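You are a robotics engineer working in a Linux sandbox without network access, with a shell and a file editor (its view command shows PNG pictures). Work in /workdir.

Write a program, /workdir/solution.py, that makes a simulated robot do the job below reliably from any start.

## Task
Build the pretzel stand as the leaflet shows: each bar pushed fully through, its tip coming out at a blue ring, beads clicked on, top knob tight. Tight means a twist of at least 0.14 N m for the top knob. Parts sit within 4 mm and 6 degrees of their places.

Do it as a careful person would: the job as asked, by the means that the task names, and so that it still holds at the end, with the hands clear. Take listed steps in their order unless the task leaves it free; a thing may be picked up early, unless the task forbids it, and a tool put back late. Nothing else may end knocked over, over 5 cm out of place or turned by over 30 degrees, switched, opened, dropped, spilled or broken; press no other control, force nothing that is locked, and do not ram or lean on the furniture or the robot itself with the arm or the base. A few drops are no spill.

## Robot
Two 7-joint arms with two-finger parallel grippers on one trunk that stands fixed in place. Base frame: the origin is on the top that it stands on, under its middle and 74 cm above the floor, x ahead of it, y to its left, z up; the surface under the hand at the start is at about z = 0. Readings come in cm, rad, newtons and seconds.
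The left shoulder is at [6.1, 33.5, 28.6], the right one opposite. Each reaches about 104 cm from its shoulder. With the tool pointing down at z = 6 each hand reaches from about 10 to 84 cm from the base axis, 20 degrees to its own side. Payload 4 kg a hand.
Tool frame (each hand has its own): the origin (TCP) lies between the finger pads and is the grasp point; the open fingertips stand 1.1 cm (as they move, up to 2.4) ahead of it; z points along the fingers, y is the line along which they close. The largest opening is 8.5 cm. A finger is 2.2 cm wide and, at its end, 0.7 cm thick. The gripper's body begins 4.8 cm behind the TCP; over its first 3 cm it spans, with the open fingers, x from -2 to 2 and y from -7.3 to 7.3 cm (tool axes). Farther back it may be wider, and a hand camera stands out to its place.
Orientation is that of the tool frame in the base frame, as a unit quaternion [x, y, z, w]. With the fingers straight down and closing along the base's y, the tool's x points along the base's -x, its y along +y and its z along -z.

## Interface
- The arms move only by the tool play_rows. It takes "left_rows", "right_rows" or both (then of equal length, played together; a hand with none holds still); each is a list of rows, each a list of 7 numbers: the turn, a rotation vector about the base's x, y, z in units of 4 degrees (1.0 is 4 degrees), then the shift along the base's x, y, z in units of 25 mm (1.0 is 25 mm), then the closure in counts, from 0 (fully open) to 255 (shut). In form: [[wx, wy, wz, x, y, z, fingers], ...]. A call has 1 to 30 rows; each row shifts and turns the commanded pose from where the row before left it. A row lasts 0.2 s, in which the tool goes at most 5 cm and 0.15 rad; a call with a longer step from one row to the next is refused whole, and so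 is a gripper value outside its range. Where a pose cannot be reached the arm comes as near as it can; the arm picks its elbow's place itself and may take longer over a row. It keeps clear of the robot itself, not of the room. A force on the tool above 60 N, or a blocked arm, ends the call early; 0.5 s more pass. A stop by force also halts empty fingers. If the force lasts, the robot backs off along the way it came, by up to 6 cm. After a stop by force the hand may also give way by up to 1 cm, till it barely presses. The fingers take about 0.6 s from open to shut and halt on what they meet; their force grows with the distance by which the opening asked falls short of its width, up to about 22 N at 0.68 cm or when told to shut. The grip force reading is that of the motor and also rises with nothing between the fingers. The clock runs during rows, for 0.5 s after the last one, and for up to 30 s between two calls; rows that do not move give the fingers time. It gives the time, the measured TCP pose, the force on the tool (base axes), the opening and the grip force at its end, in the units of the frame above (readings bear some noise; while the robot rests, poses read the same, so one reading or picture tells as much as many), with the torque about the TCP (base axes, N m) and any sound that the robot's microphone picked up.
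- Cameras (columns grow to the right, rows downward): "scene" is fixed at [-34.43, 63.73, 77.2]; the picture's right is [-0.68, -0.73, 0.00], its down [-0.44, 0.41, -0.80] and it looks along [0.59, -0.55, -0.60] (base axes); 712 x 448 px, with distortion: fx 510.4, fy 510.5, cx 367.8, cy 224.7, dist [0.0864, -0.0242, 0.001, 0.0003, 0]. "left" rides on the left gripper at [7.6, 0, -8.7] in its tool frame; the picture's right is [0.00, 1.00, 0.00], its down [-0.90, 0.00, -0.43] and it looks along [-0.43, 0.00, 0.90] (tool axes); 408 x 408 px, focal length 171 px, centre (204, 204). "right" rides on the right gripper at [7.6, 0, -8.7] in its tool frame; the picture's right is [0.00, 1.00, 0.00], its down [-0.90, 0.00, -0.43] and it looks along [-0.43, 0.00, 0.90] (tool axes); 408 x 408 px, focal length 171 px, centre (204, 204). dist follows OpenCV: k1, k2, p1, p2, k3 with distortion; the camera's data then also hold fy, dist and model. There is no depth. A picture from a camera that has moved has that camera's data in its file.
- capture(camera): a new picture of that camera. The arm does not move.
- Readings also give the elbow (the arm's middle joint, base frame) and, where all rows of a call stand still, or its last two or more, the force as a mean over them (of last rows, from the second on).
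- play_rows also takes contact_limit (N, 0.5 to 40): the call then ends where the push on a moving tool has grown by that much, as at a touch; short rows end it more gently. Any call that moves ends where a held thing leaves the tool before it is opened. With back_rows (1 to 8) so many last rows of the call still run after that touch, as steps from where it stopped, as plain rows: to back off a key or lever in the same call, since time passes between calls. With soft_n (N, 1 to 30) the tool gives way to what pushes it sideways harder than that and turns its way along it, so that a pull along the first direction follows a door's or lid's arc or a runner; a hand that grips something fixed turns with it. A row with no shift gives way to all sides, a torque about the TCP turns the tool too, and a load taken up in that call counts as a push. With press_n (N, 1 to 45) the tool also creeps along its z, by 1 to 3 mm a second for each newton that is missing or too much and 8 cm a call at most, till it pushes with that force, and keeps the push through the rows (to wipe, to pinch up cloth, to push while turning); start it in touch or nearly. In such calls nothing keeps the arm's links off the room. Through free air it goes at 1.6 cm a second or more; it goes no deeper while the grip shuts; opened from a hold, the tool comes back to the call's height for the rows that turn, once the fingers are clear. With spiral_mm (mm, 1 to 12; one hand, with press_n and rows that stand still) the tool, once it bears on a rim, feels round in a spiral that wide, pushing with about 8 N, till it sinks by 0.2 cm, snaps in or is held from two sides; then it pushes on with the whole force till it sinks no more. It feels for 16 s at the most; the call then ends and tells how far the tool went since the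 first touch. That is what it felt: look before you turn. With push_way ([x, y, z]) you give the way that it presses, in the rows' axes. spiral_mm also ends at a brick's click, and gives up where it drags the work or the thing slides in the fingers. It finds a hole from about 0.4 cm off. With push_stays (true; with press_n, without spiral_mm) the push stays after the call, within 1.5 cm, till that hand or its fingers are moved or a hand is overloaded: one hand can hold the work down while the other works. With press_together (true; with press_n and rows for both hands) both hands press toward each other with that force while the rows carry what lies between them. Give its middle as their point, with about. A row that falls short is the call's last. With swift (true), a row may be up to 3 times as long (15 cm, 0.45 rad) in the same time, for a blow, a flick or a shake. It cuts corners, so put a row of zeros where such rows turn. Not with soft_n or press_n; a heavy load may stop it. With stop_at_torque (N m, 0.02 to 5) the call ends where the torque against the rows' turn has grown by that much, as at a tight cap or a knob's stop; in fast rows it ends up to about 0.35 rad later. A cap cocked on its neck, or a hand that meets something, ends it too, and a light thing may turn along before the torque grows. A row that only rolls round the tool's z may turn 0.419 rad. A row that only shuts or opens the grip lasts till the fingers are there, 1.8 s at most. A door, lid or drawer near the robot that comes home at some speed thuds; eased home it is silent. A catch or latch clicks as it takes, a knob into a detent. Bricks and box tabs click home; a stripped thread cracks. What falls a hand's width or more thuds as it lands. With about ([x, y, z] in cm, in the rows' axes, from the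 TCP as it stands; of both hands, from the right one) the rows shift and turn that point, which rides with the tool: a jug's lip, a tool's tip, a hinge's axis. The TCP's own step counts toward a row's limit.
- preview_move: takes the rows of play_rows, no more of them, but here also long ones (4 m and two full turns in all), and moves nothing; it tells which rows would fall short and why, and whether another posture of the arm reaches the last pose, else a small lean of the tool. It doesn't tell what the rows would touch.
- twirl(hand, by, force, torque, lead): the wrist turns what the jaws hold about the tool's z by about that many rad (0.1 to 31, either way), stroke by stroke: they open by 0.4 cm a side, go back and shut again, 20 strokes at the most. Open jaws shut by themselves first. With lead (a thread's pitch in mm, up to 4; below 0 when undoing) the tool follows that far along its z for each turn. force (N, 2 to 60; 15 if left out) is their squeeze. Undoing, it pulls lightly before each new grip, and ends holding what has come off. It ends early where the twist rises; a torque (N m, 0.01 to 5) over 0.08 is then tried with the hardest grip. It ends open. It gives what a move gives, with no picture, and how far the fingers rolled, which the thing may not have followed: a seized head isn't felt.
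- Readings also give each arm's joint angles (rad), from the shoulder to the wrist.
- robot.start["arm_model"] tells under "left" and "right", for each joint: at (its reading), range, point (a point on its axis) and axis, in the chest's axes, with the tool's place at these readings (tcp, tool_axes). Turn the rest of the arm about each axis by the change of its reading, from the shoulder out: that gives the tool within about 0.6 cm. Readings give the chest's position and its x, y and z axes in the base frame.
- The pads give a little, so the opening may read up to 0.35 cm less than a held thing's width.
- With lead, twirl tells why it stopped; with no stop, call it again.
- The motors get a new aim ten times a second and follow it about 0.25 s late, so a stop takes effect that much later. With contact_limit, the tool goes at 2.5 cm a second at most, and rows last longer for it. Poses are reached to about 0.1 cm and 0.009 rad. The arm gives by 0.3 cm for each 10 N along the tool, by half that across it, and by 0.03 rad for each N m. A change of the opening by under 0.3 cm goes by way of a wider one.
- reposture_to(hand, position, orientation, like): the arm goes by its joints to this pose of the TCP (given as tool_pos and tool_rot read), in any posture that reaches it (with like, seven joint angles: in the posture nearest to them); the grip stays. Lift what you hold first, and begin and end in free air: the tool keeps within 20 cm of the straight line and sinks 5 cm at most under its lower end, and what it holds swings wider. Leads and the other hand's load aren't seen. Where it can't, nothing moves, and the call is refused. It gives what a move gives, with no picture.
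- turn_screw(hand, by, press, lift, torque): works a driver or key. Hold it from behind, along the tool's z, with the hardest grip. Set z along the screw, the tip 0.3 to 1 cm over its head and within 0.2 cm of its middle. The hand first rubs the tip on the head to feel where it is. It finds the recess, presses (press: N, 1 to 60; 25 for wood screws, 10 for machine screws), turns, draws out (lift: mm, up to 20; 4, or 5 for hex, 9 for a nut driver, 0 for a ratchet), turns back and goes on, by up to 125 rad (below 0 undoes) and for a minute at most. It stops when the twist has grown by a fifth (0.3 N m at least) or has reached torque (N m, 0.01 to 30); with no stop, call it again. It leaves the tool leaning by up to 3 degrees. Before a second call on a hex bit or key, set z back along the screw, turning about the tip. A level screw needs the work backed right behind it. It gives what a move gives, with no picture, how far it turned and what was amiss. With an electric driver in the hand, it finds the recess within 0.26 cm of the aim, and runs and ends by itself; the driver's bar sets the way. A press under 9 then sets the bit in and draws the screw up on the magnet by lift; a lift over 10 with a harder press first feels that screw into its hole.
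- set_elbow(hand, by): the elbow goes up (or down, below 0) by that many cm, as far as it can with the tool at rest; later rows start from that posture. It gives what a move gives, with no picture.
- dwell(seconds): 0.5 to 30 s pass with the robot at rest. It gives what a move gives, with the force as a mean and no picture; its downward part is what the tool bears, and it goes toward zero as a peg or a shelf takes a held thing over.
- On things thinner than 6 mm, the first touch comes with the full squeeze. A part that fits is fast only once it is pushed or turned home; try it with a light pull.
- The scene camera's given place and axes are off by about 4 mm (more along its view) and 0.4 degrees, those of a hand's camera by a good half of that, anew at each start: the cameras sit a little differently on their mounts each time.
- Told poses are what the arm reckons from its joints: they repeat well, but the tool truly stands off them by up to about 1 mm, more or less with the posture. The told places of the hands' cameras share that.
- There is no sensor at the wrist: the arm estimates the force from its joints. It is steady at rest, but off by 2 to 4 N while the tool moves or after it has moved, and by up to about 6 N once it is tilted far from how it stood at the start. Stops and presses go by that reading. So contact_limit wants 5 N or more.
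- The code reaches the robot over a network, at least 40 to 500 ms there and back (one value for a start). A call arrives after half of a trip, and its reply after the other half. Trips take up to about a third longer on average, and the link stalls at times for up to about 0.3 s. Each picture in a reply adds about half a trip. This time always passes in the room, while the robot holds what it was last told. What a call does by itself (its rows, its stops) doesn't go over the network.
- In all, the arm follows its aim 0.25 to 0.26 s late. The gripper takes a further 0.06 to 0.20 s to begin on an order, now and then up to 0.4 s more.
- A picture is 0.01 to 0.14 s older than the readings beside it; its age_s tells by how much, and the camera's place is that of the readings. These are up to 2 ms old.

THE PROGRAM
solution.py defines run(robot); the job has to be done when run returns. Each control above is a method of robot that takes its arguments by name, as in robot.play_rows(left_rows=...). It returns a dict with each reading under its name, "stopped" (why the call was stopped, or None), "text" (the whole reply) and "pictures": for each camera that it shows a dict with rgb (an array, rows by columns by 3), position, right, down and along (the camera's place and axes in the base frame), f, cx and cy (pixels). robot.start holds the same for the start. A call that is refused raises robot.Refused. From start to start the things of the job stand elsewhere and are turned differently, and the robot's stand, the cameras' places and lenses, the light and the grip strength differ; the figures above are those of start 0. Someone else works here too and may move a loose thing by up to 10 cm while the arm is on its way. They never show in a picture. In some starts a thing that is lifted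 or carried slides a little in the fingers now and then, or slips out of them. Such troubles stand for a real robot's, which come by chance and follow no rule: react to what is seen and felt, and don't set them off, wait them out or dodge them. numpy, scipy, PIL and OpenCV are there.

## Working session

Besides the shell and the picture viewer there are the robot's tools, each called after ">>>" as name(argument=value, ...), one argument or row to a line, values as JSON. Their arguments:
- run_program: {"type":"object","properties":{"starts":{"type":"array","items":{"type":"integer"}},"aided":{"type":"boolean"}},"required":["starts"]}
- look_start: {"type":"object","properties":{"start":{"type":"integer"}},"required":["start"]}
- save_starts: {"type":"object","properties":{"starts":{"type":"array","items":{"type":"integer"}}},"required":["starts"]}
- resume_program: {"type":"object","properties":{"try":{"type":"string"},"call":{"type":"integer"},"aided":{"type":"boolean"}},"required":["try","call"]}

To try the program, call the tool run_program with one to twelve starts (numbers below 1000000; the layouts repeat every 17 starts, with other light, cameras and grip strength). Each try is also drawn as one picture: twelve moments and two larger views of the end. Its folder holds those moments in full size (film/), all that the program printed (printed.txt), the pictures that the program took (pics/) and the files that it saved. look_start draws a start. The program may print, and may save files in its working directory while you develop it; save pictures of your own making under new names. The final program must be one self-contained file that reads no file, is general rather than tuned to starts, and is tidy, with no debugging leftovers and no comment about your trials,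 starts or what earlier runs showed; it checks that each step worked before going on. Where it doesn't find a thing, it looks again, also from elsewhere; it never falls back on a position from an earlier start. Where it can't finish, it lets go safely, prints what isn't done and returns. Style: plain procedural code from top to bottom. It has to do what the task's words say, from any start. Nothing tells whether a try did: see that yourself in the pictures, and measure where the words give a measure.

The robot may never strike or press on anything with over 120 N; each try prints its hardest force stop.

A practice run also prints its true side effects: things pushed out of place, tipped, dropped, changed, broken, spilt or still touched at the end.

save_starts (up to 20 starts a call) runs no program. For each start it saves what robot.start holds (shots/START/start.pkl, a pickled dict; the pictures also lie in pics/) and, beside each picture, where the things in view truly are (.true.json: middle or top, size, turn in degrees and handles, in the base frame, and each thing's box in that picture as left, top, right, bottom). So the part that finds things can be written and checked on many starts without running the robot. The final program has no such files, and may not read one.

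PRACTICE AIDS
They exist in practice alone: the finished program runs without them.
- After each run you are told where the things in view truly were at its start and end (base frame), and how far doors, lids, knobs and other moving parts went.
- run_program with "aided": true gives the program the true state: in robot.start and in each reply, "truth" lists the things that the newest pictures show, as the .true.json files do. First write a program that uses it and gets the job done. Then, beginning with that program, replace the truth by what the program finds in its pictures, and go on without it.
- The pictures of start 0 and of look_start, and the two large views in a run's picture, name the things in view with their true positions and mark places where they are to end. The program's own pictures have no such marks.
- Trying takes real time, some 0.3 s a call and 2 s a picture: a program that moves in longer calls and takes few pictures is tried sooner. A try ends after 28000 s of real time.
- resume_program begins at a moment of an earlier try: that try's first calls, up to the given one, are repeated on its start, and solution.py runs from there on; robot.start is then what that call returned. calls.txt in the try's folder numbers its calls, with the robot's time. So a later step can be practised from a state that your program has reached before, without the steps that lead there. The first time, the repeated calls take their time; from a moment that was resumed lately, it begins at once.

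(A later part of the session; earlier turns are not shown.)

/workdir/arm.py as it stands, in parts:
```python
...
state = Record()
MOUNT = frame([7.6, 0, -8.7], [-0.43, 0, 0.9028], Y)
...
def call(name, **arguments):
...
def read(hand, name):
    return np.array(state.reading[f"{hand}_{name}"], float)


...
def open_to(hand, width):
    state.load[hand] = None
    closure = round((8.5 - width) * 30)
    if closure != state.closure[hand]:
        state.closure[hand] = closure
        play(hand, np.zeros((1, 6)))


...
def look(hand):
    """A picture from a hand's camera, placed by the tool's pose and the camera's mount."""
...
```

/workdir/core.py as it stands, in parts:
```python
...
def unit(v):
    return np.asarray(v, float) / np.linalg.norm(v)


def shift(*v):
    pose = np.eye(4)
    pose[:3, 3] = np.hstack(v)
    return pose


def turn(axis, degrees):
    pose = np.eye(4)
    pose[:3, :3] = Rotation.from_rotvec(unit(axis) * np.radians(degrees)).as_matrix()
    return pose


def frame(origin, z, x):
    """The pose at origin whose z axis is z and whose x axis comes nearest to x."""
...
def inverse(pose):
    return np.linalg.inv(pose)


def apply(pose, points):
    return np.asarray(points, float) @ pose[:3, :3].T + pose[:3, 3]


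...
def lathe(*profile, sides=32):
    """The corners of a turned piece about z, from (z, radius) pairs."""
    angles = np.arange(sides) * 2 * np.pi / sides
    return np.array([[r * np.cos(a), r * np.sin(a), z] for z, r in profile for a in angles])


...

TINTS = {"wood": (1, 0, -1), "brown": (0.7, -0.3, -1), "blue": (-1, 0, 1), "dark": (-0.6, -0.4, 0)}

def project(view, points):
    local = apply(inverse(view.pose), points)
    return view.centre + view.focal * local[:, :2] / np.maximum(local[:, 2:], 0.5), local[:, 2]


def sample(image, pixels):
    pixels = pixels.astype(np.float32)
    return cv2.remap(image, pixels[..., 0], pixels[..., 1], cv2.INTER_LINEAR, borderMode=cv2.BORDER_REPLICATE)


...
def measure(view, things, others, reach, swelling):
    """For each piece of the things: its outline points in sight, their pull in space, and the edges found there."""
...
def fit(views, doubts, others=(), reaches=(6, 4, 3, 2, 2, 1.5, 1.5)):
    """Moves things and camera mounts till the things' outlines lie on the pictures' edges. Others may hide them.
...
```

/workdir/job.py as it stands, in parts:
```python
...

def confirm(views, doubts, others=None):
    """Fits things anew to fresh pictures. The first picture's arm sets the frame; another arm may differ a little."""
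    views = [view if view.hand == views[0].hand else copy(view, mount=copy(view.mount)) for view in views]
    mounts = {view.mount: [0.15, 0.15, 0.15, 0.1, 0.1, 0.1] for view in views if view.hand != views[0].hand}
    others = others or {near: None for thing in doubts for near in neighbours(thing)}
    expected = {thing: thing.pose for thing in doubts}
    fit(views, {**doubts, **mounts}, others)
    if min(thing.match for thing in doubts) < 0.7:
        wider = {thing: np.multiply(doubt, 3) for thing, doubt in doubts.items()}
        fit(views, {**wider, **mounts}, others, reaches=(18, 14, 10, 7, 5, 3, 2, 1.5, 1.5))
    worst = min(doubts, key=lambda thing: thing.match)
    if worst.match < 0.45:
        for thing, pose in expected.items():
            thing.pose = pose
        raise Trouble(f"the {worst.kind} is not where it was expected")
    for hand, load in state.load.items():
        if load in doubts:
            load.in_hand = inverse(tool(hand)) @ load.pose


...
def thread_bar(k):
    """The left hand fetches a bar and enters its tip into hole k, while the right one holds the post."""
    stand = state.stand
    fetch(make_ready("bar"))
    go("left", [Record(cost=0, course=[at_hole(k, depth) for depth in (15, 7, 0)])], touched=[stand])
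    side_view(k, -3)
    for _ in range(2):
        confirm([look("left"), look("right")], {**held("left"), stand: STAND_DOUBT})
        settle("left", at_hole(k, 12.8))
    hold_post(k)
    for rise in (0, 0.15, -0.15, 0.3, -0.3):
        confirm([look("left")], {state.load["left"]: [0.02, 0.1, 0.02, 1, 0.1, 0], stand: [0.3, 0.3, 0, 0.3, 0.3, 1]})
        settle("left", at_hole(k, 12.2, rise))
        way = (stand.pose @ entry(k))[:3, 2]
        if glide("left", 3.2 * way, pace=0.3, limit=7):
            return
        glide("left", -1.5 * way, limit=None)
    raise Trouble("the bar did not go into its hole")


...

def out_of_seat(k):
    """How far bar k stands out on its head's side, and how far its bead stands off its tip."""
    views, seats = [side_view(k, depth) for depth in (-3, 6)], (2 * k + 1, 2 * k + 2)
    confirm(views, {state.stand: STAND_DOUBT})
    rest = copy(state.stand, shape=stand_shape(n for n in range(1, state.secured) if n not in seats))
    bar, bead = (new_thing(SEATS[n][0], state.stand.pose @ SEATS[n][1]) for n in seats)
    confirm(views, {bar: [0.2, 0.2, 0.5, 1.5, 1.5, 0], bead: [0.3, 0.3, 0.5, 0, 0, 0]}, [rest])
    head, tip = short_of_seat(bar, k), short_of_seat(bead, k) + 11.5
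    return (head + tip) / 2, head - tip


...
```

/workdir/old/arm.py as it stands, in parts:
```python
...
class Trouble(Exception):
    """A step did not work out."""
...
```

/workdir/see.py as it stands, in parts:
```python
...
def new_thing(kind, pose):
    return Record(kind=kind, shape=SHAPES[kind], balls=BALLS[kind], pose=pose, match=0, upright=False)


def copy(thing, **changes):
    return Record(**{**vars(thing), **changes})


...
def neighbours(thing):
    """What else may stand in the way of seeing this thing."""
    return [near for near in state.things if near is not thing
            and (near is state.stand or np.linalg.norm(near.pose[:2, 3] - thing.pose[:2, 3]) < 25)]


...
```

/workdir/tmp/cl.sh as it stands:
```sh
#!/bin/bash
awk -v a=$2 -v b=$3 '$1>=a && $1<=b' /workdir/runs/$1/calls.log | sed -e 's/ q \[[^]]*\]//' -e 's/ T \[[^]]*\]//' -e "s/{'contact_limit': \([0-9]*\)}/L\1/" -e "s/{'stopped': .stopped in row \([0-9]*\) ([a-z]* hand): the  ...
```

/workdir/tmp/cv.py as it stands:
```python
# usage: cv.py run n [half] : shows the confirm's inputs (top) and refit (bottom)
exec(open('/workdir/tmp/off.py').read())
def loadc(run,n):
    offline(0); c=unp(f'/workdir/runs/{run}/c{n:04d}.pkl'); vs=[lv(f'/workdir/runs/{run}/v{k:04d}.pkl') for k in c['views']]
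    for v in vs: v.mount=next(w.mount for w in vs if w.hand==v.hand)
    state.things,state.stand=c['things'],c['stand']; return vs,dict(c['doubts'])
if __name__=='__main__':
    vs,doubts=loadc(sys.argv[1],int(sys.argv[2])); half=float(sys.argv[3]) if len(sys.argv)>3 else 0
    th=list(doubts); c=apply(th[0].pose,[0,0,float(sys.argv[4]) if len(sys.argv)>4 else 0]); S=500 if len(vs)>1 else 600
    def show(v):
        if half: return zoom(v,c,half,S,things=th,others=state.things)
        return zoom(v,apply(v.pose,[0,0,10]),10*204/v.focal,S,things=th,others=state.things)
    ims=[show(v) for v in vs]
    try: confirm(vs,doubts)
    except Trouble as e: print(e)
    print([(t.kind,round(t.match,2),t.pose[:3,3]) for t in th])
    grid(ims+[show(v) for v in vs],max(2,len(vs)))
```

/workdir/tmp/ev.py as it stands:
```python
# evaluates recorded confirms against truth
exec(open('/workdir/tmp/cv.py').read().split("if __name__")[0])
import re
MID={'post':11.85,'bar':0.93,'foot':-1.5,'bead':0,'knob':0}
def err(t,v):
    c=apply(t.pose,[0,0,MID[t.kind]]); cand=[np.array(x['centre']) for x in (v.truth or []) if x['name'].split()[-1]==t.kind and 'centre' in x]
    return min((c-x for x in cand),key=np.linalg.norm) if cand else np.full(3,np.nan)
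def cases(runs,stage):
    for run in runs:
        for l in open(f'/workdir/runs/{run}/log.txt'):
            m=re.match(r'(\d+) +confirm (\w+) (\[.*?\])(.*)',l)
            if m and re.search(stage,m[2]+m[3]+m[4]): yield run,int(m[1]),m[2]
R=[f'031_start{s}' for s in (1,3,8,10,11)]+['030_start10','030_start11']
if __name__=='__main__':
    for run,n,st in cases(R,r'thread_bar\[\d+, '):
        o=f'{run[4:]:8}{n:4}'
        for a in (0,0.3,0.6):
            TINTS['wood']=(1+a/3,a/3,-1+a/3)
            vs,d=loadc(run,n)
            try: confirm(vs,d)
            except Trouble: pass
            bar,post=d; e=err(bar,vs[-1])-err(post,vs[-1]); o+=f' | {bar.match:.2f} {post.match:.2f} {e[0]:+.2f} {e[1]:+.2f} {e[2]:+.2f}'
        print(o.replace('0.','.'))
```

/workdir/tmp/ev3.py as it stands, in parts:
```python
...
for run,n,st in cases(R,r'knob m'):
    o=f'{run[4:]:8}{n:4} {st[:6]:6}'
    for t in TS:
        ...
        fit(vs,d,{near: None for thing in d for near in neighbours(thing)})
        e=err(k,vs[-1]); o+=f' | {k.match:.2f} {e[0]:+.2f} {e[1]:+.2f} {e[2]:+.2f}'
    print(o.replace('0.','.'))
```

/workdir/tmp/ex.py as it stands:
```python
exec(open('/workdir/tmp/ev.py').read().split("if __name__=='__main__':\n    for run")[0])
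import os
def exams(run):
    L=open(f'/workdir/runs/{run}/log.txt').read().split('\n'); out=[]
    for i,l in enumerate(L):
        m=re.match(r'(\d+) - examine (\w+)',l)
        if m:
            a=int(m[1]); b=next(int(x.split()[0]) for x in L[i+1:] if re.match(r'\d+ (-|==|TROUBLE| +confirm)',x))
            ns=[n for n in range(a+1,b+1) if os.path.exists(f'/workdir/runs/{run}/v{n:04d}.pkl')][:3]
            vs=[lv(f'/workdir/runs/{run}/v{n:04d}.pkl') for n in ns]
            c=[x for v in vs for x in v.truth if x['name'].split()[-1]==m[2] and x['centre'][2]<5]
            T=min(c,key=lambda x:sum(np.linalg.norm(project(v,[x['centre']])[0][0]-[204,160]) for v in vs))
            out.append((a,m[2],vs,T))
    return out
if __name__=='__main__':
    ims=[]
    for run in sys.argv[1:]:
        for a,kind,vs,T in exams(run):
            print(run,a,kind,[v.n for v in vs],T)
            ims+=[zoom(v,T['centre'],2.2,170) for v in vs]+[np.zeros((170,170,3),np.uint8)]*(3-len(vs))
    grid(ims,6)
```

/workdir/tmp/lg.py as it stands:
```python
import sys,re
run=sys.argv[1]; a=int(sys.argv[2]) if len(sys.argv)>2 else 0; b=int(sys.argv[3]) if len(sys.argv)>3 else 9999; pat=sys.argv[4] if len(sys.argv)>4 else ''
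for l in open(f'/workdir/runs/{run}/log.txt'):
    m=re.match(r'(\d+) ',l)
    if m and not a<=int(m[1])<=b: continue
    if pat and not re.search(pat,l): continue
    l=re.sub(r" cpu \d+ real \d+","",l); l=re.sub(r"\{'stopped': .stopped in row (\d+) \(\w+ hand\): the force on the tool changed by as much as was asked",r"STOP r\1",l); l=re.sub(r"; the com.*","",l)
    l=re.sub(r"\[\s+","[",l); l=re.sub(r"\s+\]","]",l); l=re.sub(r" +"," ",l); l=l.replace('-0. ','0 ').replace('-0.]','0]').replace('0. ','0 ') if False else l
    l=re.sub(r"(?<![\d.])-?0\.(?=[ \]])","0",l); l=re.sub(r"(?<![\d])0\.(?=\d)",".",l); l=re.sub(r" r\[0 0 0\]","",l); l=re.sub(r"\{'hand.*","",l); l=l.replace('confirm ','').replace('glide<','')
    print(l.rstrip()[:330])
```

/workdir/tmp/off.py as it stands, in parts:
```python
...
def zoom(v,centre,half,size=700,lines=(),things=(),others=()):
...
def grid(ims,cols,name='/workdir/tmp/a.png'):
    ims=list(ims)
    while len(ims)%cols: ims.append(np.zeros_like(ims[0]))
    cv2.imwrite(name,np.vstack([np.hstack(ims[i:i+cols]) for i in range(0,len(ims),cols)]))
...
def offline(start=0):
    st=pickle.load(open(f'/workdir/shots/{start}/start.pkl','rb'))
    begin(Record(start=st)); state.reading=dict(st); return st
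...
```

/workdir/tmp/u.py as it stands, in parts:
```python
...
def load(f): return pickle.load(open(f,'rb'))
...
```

```bash
cd /workdir && tmp/cl.sh 032_start1 166 179 XXX; echo; tmp/cl.sh 032_start6 396 408 XXX; echo; tmp/cl.sh 032_start6 60 70 XXX; echo;  tmp/cl.sh 032_start11 596 614 XXX; echo; tmp/cl.sh 031_start11 680 697 XXX; echo; tmp/cl.sh 031_start1 94 104 XXX
```

```text
166 try_to_go<go<pick r 363.5 [36.94 -25.63 11.08] F [-0.8 -0.1 1.7] op 3.97  
167 try_to_go<go<pick r 366.3 [44.91 -39.05 5.66] F [-1.2 0.9 1.4] op 3.97  
168 try_to_go<go<pick r 368.2 [44.8 -49.06 6.94] F [-0.5 1.3 1.8] op 3.97  
170 move<take r 370.9 [44.22 -51.49 4.46] F [-2.0 1.0 2.4] op 3.97 L15 
171 move<settle r 372.8 [43.85 -53.12 2.64] F [-0.3 1.3 2.2] op 3.97 L15 
172 move<settle r 373.8 [43.97 -53.26 2.77] F [-0.6 1.2 1.6] op 3.97 L15 
173 move<settle r 374.8 [43.88 -53.24 2.64] F [-0.2 0.7 1.7] op 3.97 L15 
174 move<settle r 375.9 [43.96 -53.23 2.77] F [-1.0 0.1 1.5] op 3.97 L15 
175 shut_on<take<pick r 378.3 [43.95 -53.25 2.76] F [-0.7 -0.2 1.7] op 2.29  
176 pick<fetch r 380.0 [43.91 -53.31 8.71] F [-1.7 0.5 -0.1] op 2.29  
178 try_to_go<go<set_bead r 383.2 [37.57 -44.78 7.63] F [-0.7 -0.4 1.9] op 0.0  {'stopped': 'stopped (right hand): the held thing left the tool
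179 withdraw<let_go l 386.4 [34.82 13.91 20.78] F [-0.8 -1.7 -0.5] op 0.0 L15 

396 try_to_go<go<pick r 840.5 [45.84 -10.12 21.18] F [-1.1 0.6 0.1] op 3.94  
397 try_to_go<go<pick r 842.5 [32.55 -10.48 18.04] F [-0.1 0.5 -0.3] op 3.94  
398 try_to_go<go<pick r 845.2 [25.33 -16.29 9.84] F [-0.1 0.5 0.2] op 3.94  
399 try_to_go<go<pick r 847.7 [23.52 -25.91 6.94] F [-1.9 0.0 0.1] op 3.94  
401 move<take r 850.4 [21.74 -27.65 4.48] F [-1.2 0.4 1.4] op 3.94 L15 
402 move<settle r 852.2 [20.32 -28.72 2.68] F [-1.8 0.5 2.0] op 3.94 L15 
403 shut_on<take<pick r 854.6 [20.34 -28.7 2.67] F [-1.8 0.7 1.9] op 2.28  
404 pick<fetch r 856.1 [20.31 -28.69 8.69] F [-1.4 0.8 -0.9] op 2.28  
406 try_to_go<go<set_bead r 860.1 [28.62 -12.42 12.12] F [-0.6 -0.5 -1.5] op 2.28  
407 try_to_go<go<set_bead r 863.3 [45.44 -10.45 22.44] F [0.0 0.1 0.3] op 0.0  {'stopped': 'stopped (right hand): the held thing left the tool
408 withdraw<let_go l 866.6 [37.34 17.52 24.83] F [0.8 0.2 0.1] op 0.0 L15 {'heard': 'thud'}

60 move<take r 128.8 [43.76 -9.38 4.56] F [0.1 0.6 0.7] op 5.51 L15 
61 move<settle r 130.5 [44.04 -7.62 2.73] F [0.3 -0.3 0.7] op 5.51 L15 
62 move<settle r 131.6 [44.05 -7.58 2.9] F [-0.9 1.7 0.5] op 5.51 L15 
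63 move<settle r 132.7 [44.03 -7.6 2.76] F [-0.6 0.6 1.4] op 5.51 L15 
64 shut_on<take<pick r 135.7 [44.03 -7.61 2.77] F [0.3 0.9 0.1] op 2.99  
65 pick<fetch r 137.3 [44.02 -7.64 8.76] F [-0.1 1.9 -1.4] op 2.99  
68 try_to_go<go<set_post r 141.3 [54.43 -9.62 11.99] F [0.4 0.5 -1.3] op 2.99  
69 try_to_go<go<set_post r 144.3 [53.9 -11.07 16.63] F [0.1 1.8 1.4] op 0.0  {'stopped': 'stopped (right hand): the held thing left the tool
70 try_to_go<park<look_round r 148.1 [49.16 -30.39 28.25] F [0.1 1.2 0.1] op 0.0  

596 try_to_go<go<watch r 1174.0 [40.42 5.75 35.63] F [-2.1 1.1 -1.4] op 8.51  
598 try_to_go<go<watch r 1175.9 [40.5 -3.32 35.71] F [-1.8 -0.3 -0.7] op 8.51  
600 open_to<pick<shift_aside r 1178.1 [40.47 -3.31 35.69] F [-1.3 0.0 -0.2] op 5.21  
601 try_to_go<go<pick r 1181.8 [35.13 -0.98 45.02] F [-1.3 -1.2 -0.7] op 5.21  
602 try_to_go<go<pick r 1184.6 [21.3 -14.14 24.5] F [-0.5 -1.3 -1.3] op 5.21  
603 try_to_go<go<pick r 1187.5 [18.59 -23.45 7.72] F [-0.2 1.5 -0.1] op 5.21  
605 move<take r 1190.0 [18.26 -25.81 5.2] F [-0.2 1.2 2.4] op 5.21 L15 
606 move<settle r 1191.7 [17.87 -27.6 3.37] F [-0.8 0.0 0.1] op 5.21 L15 
607 move<settle r 1192.7 [17.94 -27.52 3.46] F [-1.6 0.0 1.1] op 5.21 L15 
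608 move<settle r 1193.5 [17.94 -27.68 3.47] F [-2.8 0.0 1.2] op 5.21 L15 
609 move<settle r 1194.5 [17.85 -27.59 3.46] F [-0.7 -0.8 1.3] op 5.21 L15 
610 shut_on<take<pick r 1196.8 [17.84 -27.59 3.47] F [-1.2 -0.2 1.2] op 3.44  
611 pick<shift_aside r 1198.3 [17.91 -27.55 9.52] F [0.6 0.0 -0.4] op 3.44  
613 try_to_go<go<put_down r 1201.0 [27.69 -29.9 11.83] F [-1.0 -0.4 0.0] op 2.32  
614 open_to<let_go<let_go r 1202.3 [27.66 -29.86 11.84] F [-0.6 0.6 -0.1] op 4.35  

680 try_to_go<go<screw_on_knob l 1298.9 [31.48 32.68 34.35] F [-0.1 -0.9 1.6] op 4.52  
681 try_to_go<go<screw_on_knob l 1302.2 [32.64 26.28 30.96] F [0.6 0.7 1.0] op 4.52  
682 try_to_go<go<screw_on_knob l 1305.5 [34.8 21.24 29.21] F [0.6 -0.2 1.1] op 4.52  
683 try_to_go<go<screw_on_knob l 1308.8 [38.16 18.07 27.98] F [0.1 0.3 1.1] op 4.52  
685 move<settle l 1312.1 [38.05 13.65 25.8] F [0.4 0.4 1.1] op 4.52 L15 
686 open_to<shut_on<screw_on_knob l 1313.7 [38.03 13.66 25.83] F [-0.6 0.9 0.2] op 2.24  
687 try_to_go<go<screw_on_knob r 1315.3 [36.15 -24.6 11.59] F [-2.3 -0.1 0.4] op 3.48  
688 try_to_go<go<screw_on_knob r 1318.7 [39.84 7.73 42.95] F [-1.7 -3.1 -1.0] op 3.48  
689 try_to_go<go<screw_on_knob r 1320.2 [37.42 2.83 35.49] F [-0.7 -0.9 -0.3] op 3.48  
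692 open_to<let_go<let_go l 1322.7 [38.03 13.66 25.82] F [-0.3 0.6 0.4] op 4.28  
693 withdraw<let_go l 1325.8 [38.35 19.15 28.38] F [0.5 -0.7 -0.1] op 4.28 L15 
694 try_to_go<go<put_down r 1328.9 [53.36 -17.93 41.56] F [0.3 -1.2 -0.4] op 3.48  
695 try_to_go<go<put_down r 1331.6 [39.48 -19.27 15.23] F [-0.2 -0.6 -0.7] op 3.48  
696 try_to_go<go<put_down r 1333.5 [32.51 -19.94 8.52] F [0.0 0.8 -0.2] op 2.32  

94 try_to_go<go<pick r 209.2 [55.76 -25.19 9.98] F [-0.1 0.0 1.1] op 5.52  
95 try_to_go<go<pick r 212.2 [34.66 -13.97 10.28] F [0.3 0.6 1.0] op 5.52  
96 try_to_go<go<pick r 213.7 [37.63 -14.76 7.01] F [-1.3 0.7 2.3] op 5.52  
98 move<take r 216.5 [37.65 -12.28 4.61] F [0.3 -0.2 1.9] op 5.52 L15 
99 move<settle r 218.3 [37.65 -10.54 2.85] F [-0.8 0.2 2.4] op 5.52 L15 
100 open_to<shut_on<take r 220.2 [37.67 -10.53 2.84] F [-1.2 0.0 1.7] op 3.01  
101 pick<fetch r 221.8 [37.61 -10.56 8.8] F [-0.2 0.6 -1.5] op 3.01  
103 try_to_go<go<set_post r 225.2 [48.08 -13.99 11.51] F [-0.2 1.6 0.6] op 0.0  {'stopped': 'stopped (right hand): the held thing left the tool
104 try_to_go<park<look_round r 228.9 [50.9 -44.92 27.65] F [-0.3 1.1 0.1] op 0.0  
```

```bash
cd /workdir && python3 - <<'E'
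import re
s=open('job.py').read()
s=s.replace('''    others = others or {near: None for thing in doubts for near in neighbours(thing)}
    expected = {thing: thing.pose for thing in doubts}
    fit(views, {**doubts, **mounts}, others)
    if min(thing.match for thing in doubts) < 0.7:
        wider = {thing: np.multiply(doubt, 3) for thing, doubt in doubts.items()}
        fit(views, {**wider, **mounts}, others, reaches=(18, 14, 10, 7, 5, 3, 2, 1.5, 1.5))
    worst = min(doubts, key=lambda thing: thing.match)
    if worst.match < 0.45:
        for thing, pose in expected.items():
            thing.pose = pose
        raise Trouble(f"the {worst.kind} is not where it was expected")
''','''    others = others or {near: None for thing in doubts for near in neighbours(thing) if near not in doubts}
    found = {copy(thing): doubt for thing, doubt in doubts.items()}
    fit(views, {**found, **mounts}, others)
    if weakest(found).match < 0.7:
        wider = {copy(thing): np.multiply(doubt, 3) for thing, doubt in found.items()}
        fit(views, {**wider, **mounts}, others, reaches=(18, 14, 10, 7, 5, 3, 2, 1.5, 1.5))
        if weakest(wider).match > weakest(found).match + 0.2:
            found = wider
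    if weakest(found).match < 0.45:
        raise Trouble(f"the {weakest(found).kind} is not where it was expected")
    for thing, fitted in zip(doubts, found):
        thing.pose, thing.match = fitted.pose, fitted.match
''')
s=s.replace('''def confirm(views, doubts, others=None):''','''def weakest(things):
    return min(things, key=lambda thing: thing.match)


def confirm(views, doubts, others=None):''')
s=s.replace('''        confirm([look("left")], {state.load["left"]: [0.02, 0.1, 0.02, 1, 0.1, 0], stand: [0.3, 0.3, 0, 0.3, 0.3, 1]})''','''        confirm([look("left")], {stand: [0.3, 0.3, 0, 0.3, 0.3, 1]})''')
open('job.py','w').write(s)
s=open('arm.py').read()
s=s.replace('''        state.load[hand] = None
        state.things.remove(load)
        raise Trouble(f"the {load.kind} slipped out of the {hand} hand")''','''        call("dwell", seconds=0.5)
        load.width = read(hand, "opening")
        if load.width < 0.4:
            state.load[hand] = None
            state.things.remove(load)
        raise Trouble(f"the {load.kind} slipped in the {hand} hand")''')
open('arm.py','w').write(s)
E
cat > tmp/ev5.py <<'E'
exec(open('/workdir/tmp/ev.py').read().split("if __name__=='__main__':\n    for run")[0])
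R=[f'032_start{s}' for s in (1,3,6,10,11,13)]+[f'031_start{s}' for s in (8,)]
TS=eval(sys.argv[1]); res={}
for run,n,st in cases(R,r'bead m'):
    if st=='out_of_seat': continue
    o=f'{run[4:]:8}{n:4} {st[:6]:6}'; row=[]
    for t in TS:
        TINTS['blue']=t
        vs,d=loadc(run,n); k=[x for x in d if x.kind=='bead'][0]; z=k.pose[2,3]
        fit(vs,d,{near: None for thing in d for near in neighbours(thing)})
        e=err(k,vs[-1]); row.append([k.match,*(e@vs[-1].base[:3,:3])]); o+=f' | {k.match:.2f} {e[0]:+.2f} {e[1]:+.2f} {e[2]:+.2f}'
    row=np.array(row); res.setdefault((st,z>5),[]).append(row)
    if row[:,0].min()<0.7: print(o.replace('0.','.'))
for k,v in res.items():
    v=np.array(v); v=v[np.nan_to_num(abs(v[:,:,1:]).max((1,2)),nan=9)<0.6]; print(k,len(v))
    for i,t in enumerate(TS): print('   ',t,'match mean/min',v[:,i,0].mean().round(2),v[:,i,0].min().round(2),'err',v[:,i,1:].mean(0),v[:,i,1:].std(0))
E
export OMP_NUM_THREADS=1 OPENBLAS_NUM_THREADS=1; time python3 tmp/ev5.py "[(-1,0,1),(-1,0,.7),(-1,0,.5),(-1,-.3,.7),(-1,0,.3)]"
```

```text
start1   177 pick   | .62 +.01 -.00 -.01 | 1.00 +.06 -.01 -.01 | 1.00 +.06 -.01 -.00 | 1.00 +.06 -.01 -.00 | 1.00 +.06 -.01 -.00
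start1   237 pick   | .40 +.01 -.05 +.02 | 1.00 -.00 -.02 +.02 | 1.00 -.00 -.02 +.03 | 1.00 -.00 -.02 +.03 | 1.00 -.00 -.02 +.04
start1   242 set_be | .67 +.08 +.16 +.00 | .82 +.06 +.24 -.03 | .82 +.06 +.25 -.03 | .86 +.06 +.25 -.03 | .84 +.06 +.25 -.03
start1   348 pick   | .48 -.01 -.06 -.04 | .98 -.00 -.03 -.03 | 1.00 -.00 -.03 -.03 | 1.00 -.00 -.03 -.03 | 1.00 -.00 -.03 -.03
start1   449 pick   | .61 -.03 -.04 -.07 | 1.00 -.03 -.01 -.05 | 1.00 -.03 -.01 -.04 | 1.00 -.03 -.01 -.04 | 1.00 -.03 -.01 -.03
start1   454 set_be | .66 +.11 +.08 +.03 | .83 +.08 +.12 -.02 | .83 +.07 +.14 -.03 | .83 +.07 +.14 -.03 | .83 +.07 +.15 -.04
start1   632 pick   | .42 -.06 -.01 -.09 | .71 -.03 -.01 -.08 | .71 -.03 -.01 -.06 | .71 -.02 -.01 -.07 | .76 -.03 -.01 -.06
start1   635 put_do | .58 -.05 +.00 +.07 | .76 +.02 -.03 +.04 | .78 +.02 -.03 +.04 | .78 +.02 -.03 +.04 | .78 +.02 -.03 +.04
start1   691 put_do | .51 -.03 +.08 -.21 | 1.00 -.03 +.05 -.17 | 1.00 -.03 +.05 -.16 | 1.00 -.03 +.05 -.16 | .98 -.04 +.05 -.16
start1   794 pick   | .65 -.02 +.03 -.01 | 1.00 +.01 +.04 +.04 | 1.00 +.01 +.04 +.05 | 1.00 +.01 +.04 +.05 | 1.00 +.01 +.04 +.06
start1   846 pick   | .40 +.03 +.04 -.03 | 1.00 +.03 +.04 -.03 | 1.00 +.03 +.04 -.01 | 1.00 +.03 +.04 -.01 | 1.00 +.03 +.04 -.01
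start1   849 put_do | .65 -.01 +.02 -.04 | 1.00 +.02 +.01 +.02 | 1.00 +.03 +.01 +.03 | 1.00 +.03 +.01 +.03 | 1.00 +.03 +.01 +.04
start1   910 pick   | .68 -.00 -.03 -.06 | 1.00 +.04 -.05 +.02 | 1.00 +.04 -.05 +.03 | 1.00 +.04 -.05 +.03 | 1.00 +.04 -.06 +.03
start1   917 set_be | .65 +.03 +.62 +.07 | .89 -.01 +.57 -.03 | .87 -.01 +.58 -.04 | .87 -.01 +.57 -.05 | .84 -.01 +.58 -.05
start6   291 pick   | .64 -.04 +.04 +.03 | 1.00 -.01 +.07 +.04 | 1.00 -.01 +.06 +.05 | 1.00 -.01 +.07 +.05 | 1.00 -.01 +.06 +.05
start6   405 pick   | .62 +.02 -.05 -.00 | 1.00 +.02 -.05 -.01 | 1.00 +.02 -.05 -.01 | 1.00 +.02 -.05 -.01 | 1.00 +.02 -.05 -.01
start6   519 pick   | .49 -.07 -.03 -.09 | 1.00 -.06 -.05 -.04 | 1.00 -.06 -.05 -.03 | 1.00 -.06 -.05 -.03 | 1.00 -.06 -.05 -.03
start6   524 set_be | .69 +.03 +.47 -.03 | 1.00 +.01 +.48 -.09 | 1.00 +.01 +.48 -.09 | 1.00 +.01 +.48 -.09 | 1.00 +.01 +.48 -.10
start6   641 pick   | .65 +.04 -.02 -.05 | 1.00 +.04 -.01 -.03 | 1.00 +.04 -.01 -.02 | 1.00 +.04 -.01 -.02 | 1.00 +.04 -.01 -.02
start6   648 set_be | .62 +.07 -.08 +.07 | .96 +.02 -.04 +.02 | .96 +.02 -.04 +.01 | .96 +.02 -.04 +.01 | 1.00 +.02 -.04 +.01
start10  197 pick   | .43 -.07 +.02 -.06 | .98 -.08 +.01 -.06 | 1.00 -.07 +.00 -.05 | 1.00 -.07 +.00 -.05 | 1.00 -.07 +.00 -.05
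start10  202 put_do | .41 -.05 -.03 -.09 | .98 -.02 -.01 -.10 | 1.00 -.02 -.00 -.10 | 1.00 -.02 -.00 -.10 | 1.00 -.02 -.00 -.10
start10  261 pick   | .55 -.05 +.06 +.02 | .98 -.01 +.04 -.01 | 1.00 -.01 +.04 -.01 | 1.00 -.01 +.04 -.01 | 1.00 -.00 +.04 -.01
start10  371 pick   | .61 -.01 -.04 -.11 | .98 -.01 -.07 -.09 | 1.00 -.01 -.08 -.08 | 1.00 -.01 -.08 -.08 | 1.00 -.01 -.08 -.08
start10  478 pick   | .50 +.01 -.06 -.08 | .98 +.02 -.05 -.07 | 1.00 +.03 -.05 -.07 | 1.00 +.02 -.05 -.07 | 1.00 +.03 -.05 -.06
start10  594 pick   | .61 +.01 -.04 -.03 | 1.00 -.01 +.02 -.04 | 1.00 -.01 +.02 -.03 | 1.00 -.01 +.02 -.03 | 1.00 -.01 +.02 -.03
start11  298 pick   | .45 -.06 -.03 +.03 | 1.00 -.06 -.03 +.04 | 1.00 -.06 -.03 +.05 | 1.00 -.06 -.03 +.05 | 1.00 -.06 -.03 +.05
start11  402 pick   | .54 -.02 -.00 +.01 | .98 -.01 -.03 +.00 | 1.00 -.01 -.03 +.01 | 1.00 -.01 -.03 +.01 | 1.00 -.01 -.03 +.01
start11  575 pick   | .57 -.02 -.11 -.04 | 1.00 -.02 -.09 -.03 | 1.00 -.02 -.09 -.02 | 1.00 -.02 -.09 -.02 | 1.00 -.02 -.09 -.02
start8   330 pick   | .62 -.02 +.00 -.08 | 1.00 -.01 +.08 -.07 | 1.00 -.01 +.08 -.07 | 1.00 -.01 +.08 -.06 | 1.00 -.01 +.08 -.06
('pick', np.False_) 34
    (-1, 0, 1) match mean/min 0.98 0.84 err [ 0.02 -0.02  0.06] [0.06 0.05 0.03]
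    (-1, 0, 0.7) match mean/min 0.99 0.88 err [ 0.02 -0.03  0.05] [0.06 0.05 0.04]
    (-1, 0, 0.5) match mean/min 1.0 0.88 err [ 0.01 -0.03  0.05] [0.06 0.05 0.05]
    (-1, -0.3, 0.7) match mean/min 1.0 0.88 err [ 0.01 -0.03  0.05] [0.05 0.05 0.05]
    (-1, 0, 0.3) match mean/min 1.0 0.88 err [ 0.01 -0.03  0.05] [0.06 0.05 0.05]
('pick', np.True_) 32
    (-1, 0, 1) match mean/min 0.65 0.4 err [-0.01  0.    0.04] [0.04 0.03 0.04]
    (-1, 0, 0.7) match mean/min 0.98 0.71 err [-0.01  0.    0.03] [0.04 0.03 0.04]
    (-1, 0, 0.5) match mean/min 0.98 0.71 err [-0.01 -0.    0.02] [0.04 0.03 0.04]
    (-1, -0.3, 0.7) match mean/min 0.99 0.71 err [-0.01 -0.    0.02] [0.04 0.03 0.04]
    (-1, 0, 0.3) match mean/min 0.99 0.76 err [-0.01 -0.    0.02] [0.04 0.03 0.04]
('set_bead', np.True_) 24
    (-1, 0, 1) match mean/min 0.79 0.62 err [0.   0.04 0.08] [0.06 0.07 0.15]
    (-1, 0, 0.7) match mean/min 0.94 0.82 err [0.02 0.01 0.11] [0.06 0.05 0.14]
    (-1, 0, 0.5) match mean/min 0.94 0.82 err [0.03 0.01 0.12] [0.06 0.05 0.14]
    (-1, -0.3, 0.7) match mean/min 0.94 0.83 err [0.03 0.01 0.12] [0.06 0.05 0.14]
    (-1, 0, 0.3) match mean/min 0.94 0.83 err [0.03 0.01 0.12] [0.06 0.05 0.14]
('put_down', np.True_) 5
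    (-1, 0, 1) match mean/min 0.58 0.41 err [ 0.01 -0.02  0.09] [0.03 0.03 0.09]
    (-1, 0, 0.7) match mean/min 0.93 0.76 err [-0.01  0.01  0.05] [0.03 0.02 0.08]
    (-1, 0, 0.5) match mean/min 0.94 0.78 err [-0.01  0.01  0.04] [0.03 0.02 0.08]
    (-1, -0.3, 0.7) match mean/min 0.94 0.78 err [-0.01  0.01  0.04] [0.03 0.02 0.08]
    (-1, 0, 0.3) match mean/min 0.94 0.78 err [-0.01  0.01  0.04] [0.03 0.02 0.08]
('build_level', np.True_) 6
    (-1, 0, 1) match mean/min 0.93 0.91 err [-0.03  0.03 -0.09] [0.1  0.07 0.13]
    (-1, 0, 0.7) match mean/min 0.96 0.94 err [-0.05  0.02 -0.1 ] [0.1  0.07 0.13]
    (-1, 0, 0.5) match mean/min 0.98 0.96 err [-0.05  0.01 -0.11] [0.1  0.07 0.13]
    (-1, -0.3, 0.7) match mean/min 0.98 0.96 err [-0.05  0.02 -0.11] [0.1  0.07 0.13]
    (-1, 0, 0.3) match mean/min 0.98 0.98 err [-0.06  0.01 -0.11] [0.1  0.07 0.13]
real	0m13.276s
user	0m12.708s
sys	0m0.424s
```

```bash
cd /workdir && sed -i 's/"blue": (-1, 0, 1), "dark"/"blue": (-1, 0, 0.6), "dark"/' core.py && python3 tmp/lg.py 032_start1 908 936 | cut -c1-220; tmp/cl.sh 032_start1 915 928; python3 tmp/lg.py 032_start6 517 535 | cut -c1-220; tmp/cl.sh 032_start6 523 533
```

```text
910 pick [910] | bead m.61 [38.95 -19.84 6.41] d[-.15 .06 -.62] E[-.05 .06 -.59]
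910 - set_bead bar bead t 1987.1
917 set_bead [915, 917] | bar m.76 [35.35 2.56 25.45] d[-.13 .14 -.13] r[.1 1.2 0] E[.04 .13 -.03]
917 set_bead [917] | bead m.71 [27.32 -7.28 32.8] d[.2 -.04 .73] E[.02 -.08 .1]
923 ! set_bead<build_level r F [-.3, -1.2, 2.1] STOP r13
930 - see_home 3 t 2032.6
936 out_of_seat [934, 936] | post m.94 [35.43 1.03 3.08] d[-.02 .06 0] r[.1 0 -.4] E[.14 .09 .03]
936 out_of_seat [934, 936] | bar m.98 [35.57 2.42 25.67] d[.08 -.1 .03] r[.2 .2 0] E[.15 -.01 .17] | bead m.97 [35.26 -9.02 25.56] d[.01 0 -.02] E[.06 .08 .06]
936 OUT 3 [-.01 -.05] [(3, .06, 90), (2, -.05, 90), (1, -.05, 90), (0, .05, 90)] ([35.3, .9, 14.9], 0)
936 - secure t 2041.7
936 == screw_on_knob t 2041.7
936 - turn_stand 3 t 2041.7
936 - shift_aside knob t 2041.7
916 move<set_bead r 2007.0 [27.28 -8.87 33.65] F [1.3 -0.1 1.1] op 2.29  
918 move<set_bead r 2010.1 [35.29 -14.14 26.55] F [-1.3 0.9 2.3] op 2.29  
919 move<settle r 2011.7 [35.07 -12.11 26.63] F [-0.3 -0.1 1.7] op 2.29 L15 
920 move<settle r 2012.8 [35.3 -12.13 26.65] F [-0.7 0.4 1.7] op 2.29 L15 
921 move<settle r 2013.8 [35.14 -12.14 26.52] F [0.6 1.0 1.9] op 2.29 L15 
922 move<settle r 2014.9 [35.16 -12.21 26.67] F [0.2 1.0 1.0] op 2.29 L15 
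923 set_bead<build_level r 2018.4 [35.28 -10.66 26.64] F [-0.3 -1.2 2.1] op 2.29 L6 STOP r13
924 set_bead<build_level r 2019.6 [35.24 -11.05 26.63] F [-0.1 1.5 2.2] op 2.29  
925 open_to<set_bead<build_level r 2020.8 [35.24 -11.06 26.62] F [-0.2 1.0 1.9] op 4.03  
926 withdraw<set_bead r 2024.0 [35.11 -15.19 31.01] F [1.2 0.9 1.7] op 4.03 L15 
927 build_level<build l 2025.7 [35.61 12.77 26.82] F [1.3 -0.7 1.5] op 0.0  
928 ease_off<build_level l 2028.3 [35.69 13.72 26.77] F [0.7 -3.8 0.9] op 0.0  
519 pick [519] | bead m.57 [16.76 -18.19 6.65] d[-.05 -.04 -.42] E[-.14 .01 -.45]
519 - set_bead bar bead t 1145.5
524 set_bead [522, 524] | bar m.95 [37.01 6.68 17.42] d[-.07 -.23 .16] r[-.7 1.8 0] E[-.01 .15 -.06]
524 set_bead [524] | bead m.72 [44.62 -2.56 24.59] d[.12 .01 .27] E[.02 .24 -.01]
530 ! set_bead<build_level r F [-1.0, .9, .0] STOP r15
523 move<set_bead r 1157.1 [44.57 -4.39 25.46] F [-0.8 0.8 -0.8] op 2.28  
525 move<set_bead r 1160.2 [36.64 -10.21 18.9] F [-1.6 0.2 0.1] op 2.28  
526 move<settle r 1161.8 [36.73 -8.17 18.78] F [-1.5 0.8 0.2] op 2.28 L15 
527 move<settle r 1162.8 [36.73 -8.34 18.77] F [-1.4 1.6 0.2] op 2.28 L15 
528 move<settle r 1163.7 [36.73 -8.2 18.74] F [-1.0 0.5 0.8] op 2.28 L15 
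529 move<settle r 1164.8 [36.65 -8.27 18.73] F [-0.1 0.7 -0.5] op 2.28 L15 
530 set_bead<build_level r 1168.7 [36.71 -6.42 18.73] F [-1.0 0.9 0.0] op 2.28 L6 STOP r15
531 set_bead<build_level r 1169.9 [36.67 -6.78 18.73] F [-1.3 1.5 -0.9] op 2.28  
532 open_to<set_bead<build_level r 1171.1 [36.68 -6.77 18.76] F [-0.4 0.2 1.3] op 4.05  
533 withdraw<set_bead r 1174.2 [36.58 -11.04 23.11] F [-0.3 0.8 0.3] op 4.05 L15 
```

```bash
cd /workdir && export OMP_NUM_THREADS=1 OPENBLAS_NUM_THREADS=1; cat > tmp/e8.py <<'E'
exec(open('/workdir/tmp/ev.py').read().split("if __name__=='__main__':\n    for run")[0])
ims=[]
for run,ns in (('032_start1',(910,917)),('032_start6',(519,524))):
    for n in ns:
        vs,d=loadc(run,n); k=[x for x in d if x.kind=='bead'][0]; v=vs[-1]
        T=min((np.array(x['centre']) for x in v.truth if 'bead' in x['name']),key=lambda c:np.linalg.norm(c-k.pose[:3,3]))
        tl=v.base@inverse(MOUNT); p0=k.pose[:3,3].copy(); confirm(vs[-1:],d)
        print(run,n,'truth in tool',apply(inverse(tl),T),'prior',apply(inverse(tl),p0),'fit',apply(inverse(tl),k.pose[:3,3]))
        ims.append(zoom(v,k.pose[:3,3],3,300,things=[k]))
grid(ims,4)
E
python3 tmp/e8.py
```

```text
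032_start1 910 truth in tool [-0.53 -0.01  1.91] prior [-0.56 -0.05  1.85] fit [-0.56 -0.02  1.85]
032_start1 917 truth in tool [-0.5  -0.01  1.85] prior [-0.89  0.01  2.39] fit [-0.88  0.01  2.29]
032_start6 519 truth in tool [-0.54  0.03  1.79] prior [-0.52 -0.01  1.86] fit [-0.56 -0.04  1.83]
032_start6 524 truth in tool [-0.5  -0.02  1.74] prior [-0.78 -0.05  2.19] fit [-0.77 -0.03  2.15]
```

View /workdir/tmp/a.png

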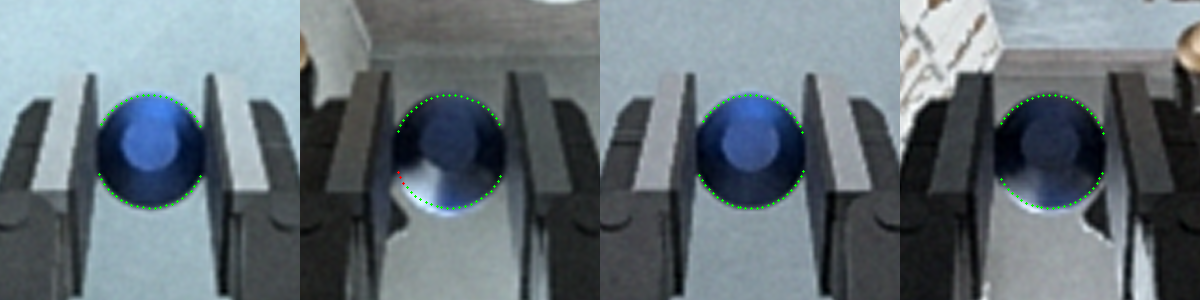

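```bash
cd /workdir && export OMP_NUM_THREADS=1 OPENBLAS_NUM_THREADS=1; cat > tmp/ex2.py <<'E'
exec(open('/workdir/tmp/ex.py').read().split("if __name__=='__main__':\n    ims")[0])
WAYS=lathe(*[(np.sin(a),np.cos(a)) for a in np.radians(np.arange(-40,91,8))],sides=45)
def darkest(thing,views,depth):
    out=[]
    for view in views:
        ways=WAYS[WAYS@unit(view.pose[:3,3]-thing.pose[:3,3])>0.3]
        shade=sample(cv2.blur(view.rgb.max(2),(3,3)),project(view,thing.pose[:3,3]+depth*ways)[0][None])[0]
        out.append((shade.min()/np.median(shade),ways[shade.argmin()]))
    return out
def fine(t,views):
    es=[e for v in views for e in measure(v,[t],[],1.5,defaultdict(float)) if e.patch[2]!='dark']
    o=np.hstack([e.offset-np.median(e.offset) for e in es]); s=np.hstack([e.strength for e in es]); return np.mean((s>8)/(1+(o/0.3)**2))
for run in sys.argv[1:]:
    for a,kind,vs,T in exams(run):
        offline(0); t=new_thing(kind,shift(np.array(T['centre'])+[.2,-.2,0]))
        for v in vs: v.mount=vs[0].mount
        fit(vs,{t:[.4,.4,.4,0,0,0]})
        d=darkest(t,vs,0.95 if kind=='bead' else 1.75)
        print(run,a,kind,'tilt',T['tilt'],'m',round(t.match,2),t.pose[:3,3]-T['centre'],[(round(float(x),2),round(np.degrees(np.arccos(-w[2])))) for x,w in d])
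        w=min(d,key=lambda x:x[0])[1]; place=shift(t.pose[:3,3]); res=[]
        for p in [place,frame(place[:3,3],-w,X+.1*Y)]+[place@turn(Z,a)@turn(Y,58) for a in range(0,360,45)]:
            c=copy(t,pose=p); fit(vs,{c:[.4,.4,.4,12,12,0]}); res.append((round(np.degrees(np.arccos(c.pose[2,2]))),round(float(c.match),2),round(float(fine(c,vs)),2)))
        print('    ',res)
E
python3 tmp/ex2.py 032_start1 032_start11
```

```text
032_start1 485 bead tilt 138 m 0.86 [-0.08 -0.04  0.16] [(0.49, 74), (0.5, 138), (0.19, 130)]
     [(10, 0.87, 0.5), (139, 0.99, 0.6), (50, 0.83, 0.38), (64, 0.84, 0.45), (65, 0.84, 0.45), (57, 0.86, 0.47), (53, 0.87, 0.48), (60, 0.89, 0.49), (67, 0.78, 0.46), (52, 0.8, 0.42)]
032_start1 662 bead tilt 138 m 0.93 [-0.02  0.07  0.16] [(0.56, 138), (0.12, 130), (0.48, 58)]
     [(7, 0.94, 0.53), (136, 0.98, 0.7), (51, 0.91, 0.51), (49, 0.91, 0.53), (59, 0.94, 0.59), (59, 0.93, 0.62), (51, 0.91, 0.47), (63, 0.87, 0.45), (55, 0.86, 0.48), (65, 0.9, 0.51)]
032_start1 694 bead tilt 180 m 1.0 [ 0.02 -0.04  0.16] [(0.4, 170), (0.29, 170), (0.45, 170)]
     [(4, 1.0, 0.61), (179, 0.97, 0.74), (53, 0.88, 0.43), (61, 0.88, 0.39), (60, 0.84, 0.49), (61, 0.96, 0.47), (62, 0.9, 0.52), (44, 0.88, 0.42), (55, 0.87, 0.41), (62, 0.92, 0.46)]
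032_start1 735 bead tilt 180 m 1.0 [ 0.03 -0.01  0.17] [(0.39, 170), (0.43, 162), (0.46, 162)]
     [(4, 1.0, 0.6), (180, 0.97, 0.69), (53, 0.91, 0.41), (51, 0.83, 0.41), (68, 0.88, 0.47), (65, 0.91, 0.43), (59, 0.87, 0.45), (65, 0.86, 0.43), (55, 0.86, 0.45), (60, 0.85, 0.48)]
032_start1 768 bead tilt 81 m 0.8 [0.02 0.02 0.05] [(0.45, 82), (0.74, 90), (0.11, 74)]
     [(1, 0.81, 0.41), (77, 0.91, 0.57), (64, 0.8, 0.41), (48, 0.81, 0.44), (74, 0.86, 0.52), (54, 0.84, 0.44), (52, 0.75, 0.38), (56, 0.78, 0.35), (69, 0.85, 0.46), (63, 0.82, 0.4)]
032_start1 803 bead tilt 0 m 1.0 [ 0.02  0.02 -0.05] [(0.42, 74), (0.58, 74), (0.42, 58)]
     [(2, 1.0, 0.61), (57, 0.84, 0.48), (50, 0.93, 0.5), (54, 0.83, 0.44), (54, 0.81, 0.46), (48, 0.92, 0.52), (65, 0.81, 0.51), (67, 0.88, 0.48), (52, 0.84, 0.47), (65, 0.85, 0.47)]
032_start11 638 knob tilt 97 m 0.43 [-0.16 -0.12  0.16] [(0.37, 82), (0.58, 82), (0.02, 98)]
     [(35, 0.65, 0.39), (98, 0.99, 0.61), (52, 0.59, 0.26), (96, 0.99, 0.6), (96, 0.97, 0.6), (56, 0.55, 0.24), (65, 0.48, 0.2), (46, 0.58, 0.29), (51, 0.63, 0.29), (48, 0.68, 0.3)]
032_start11 669 knob tilt 0 m 0.95 [-0.01 -0.02  0.09] [(0.37, 74), (0.33, 58), (0.31, 58)]
     [(1, 0.95, 0.5), (59, 0.57, 0.28), (44, 0.61, 0.29), (21, 0.78, 0.36), (66, 0.55, 0.3), (23, 0.77, 0.42), (74, 0.61, 0.32), (19, 0.8, 0.45), (73, 0.63, 0.33), (65, 0.57, 0.31)]
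```

```bash
cd /workdir && export OMP_NUM_THREADS=1 OPENBLAS_NUM_THREADS=1; python3 - <<'E'
s=open('tmp/ex2.py').read()
s=s.replace("shade=sample(cv2.blur(view.rgb.max(2),(3,3)),project","g=cv2.GaussianBlur(view.rgb.max(2),(0,0),0.8)+3; shade=sample(g/cv2.morphologyEx(g,cv2.MORPH_CLOSE,np.ones((9,9))),project").replace("shade.min()/np.median(shade)","shade.min()")
s=s.split("        w=min(d")[0]
open('tmp/ex3.py','w').write(s)
E
python3 tmp/ex3.py 032_start1 032_start11
```

```text
032_start1 485 bead tilt 138 m 0.86 [-0.08 -0.04  0.16] [(0.81, 74), (0.57, 138), (0.21, 130)]
032_start1 662 bead tilt 138 m 0.93 [-0.02  0.07  0.16] [(0.5, 138), (0.14, 130), (0.84, 74)]
032_start1 694 bead tilt 180 m 1.0 [ 0.02 -0.04  0.16] [(0.27, 170), (0.22, 170), (0.27, 170)]
032_start1 735 bead tilt 180 m 1.0 [ 0.03 -0.01  0.17] [(0.28, 170), (0.34, 162), (0.29, 162)]
032_start1 768 bead tilt 81 m 0.8 [0.02 0.02 0.05] [(0.73, 82), (0.97, 90), (0.24, 74)]
032_start1 803 bead tilt 0 m 1.0 [ 0.02  0.02 -0.05] [(0.78, 66), (0.85, 58), (0.78, 58)]
032_start11 638 knob tilt 97 m 0.43 [-0.16 -0.12  0.16] [(0.63, 82), (0.71, 138), (0.1, 98)]
032_start11 669 knob tilt 0 m 0.95 [-0.01 -0.02  0.09] [(0.65, 74), (0.69, 58), (0.71, 146)]
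```

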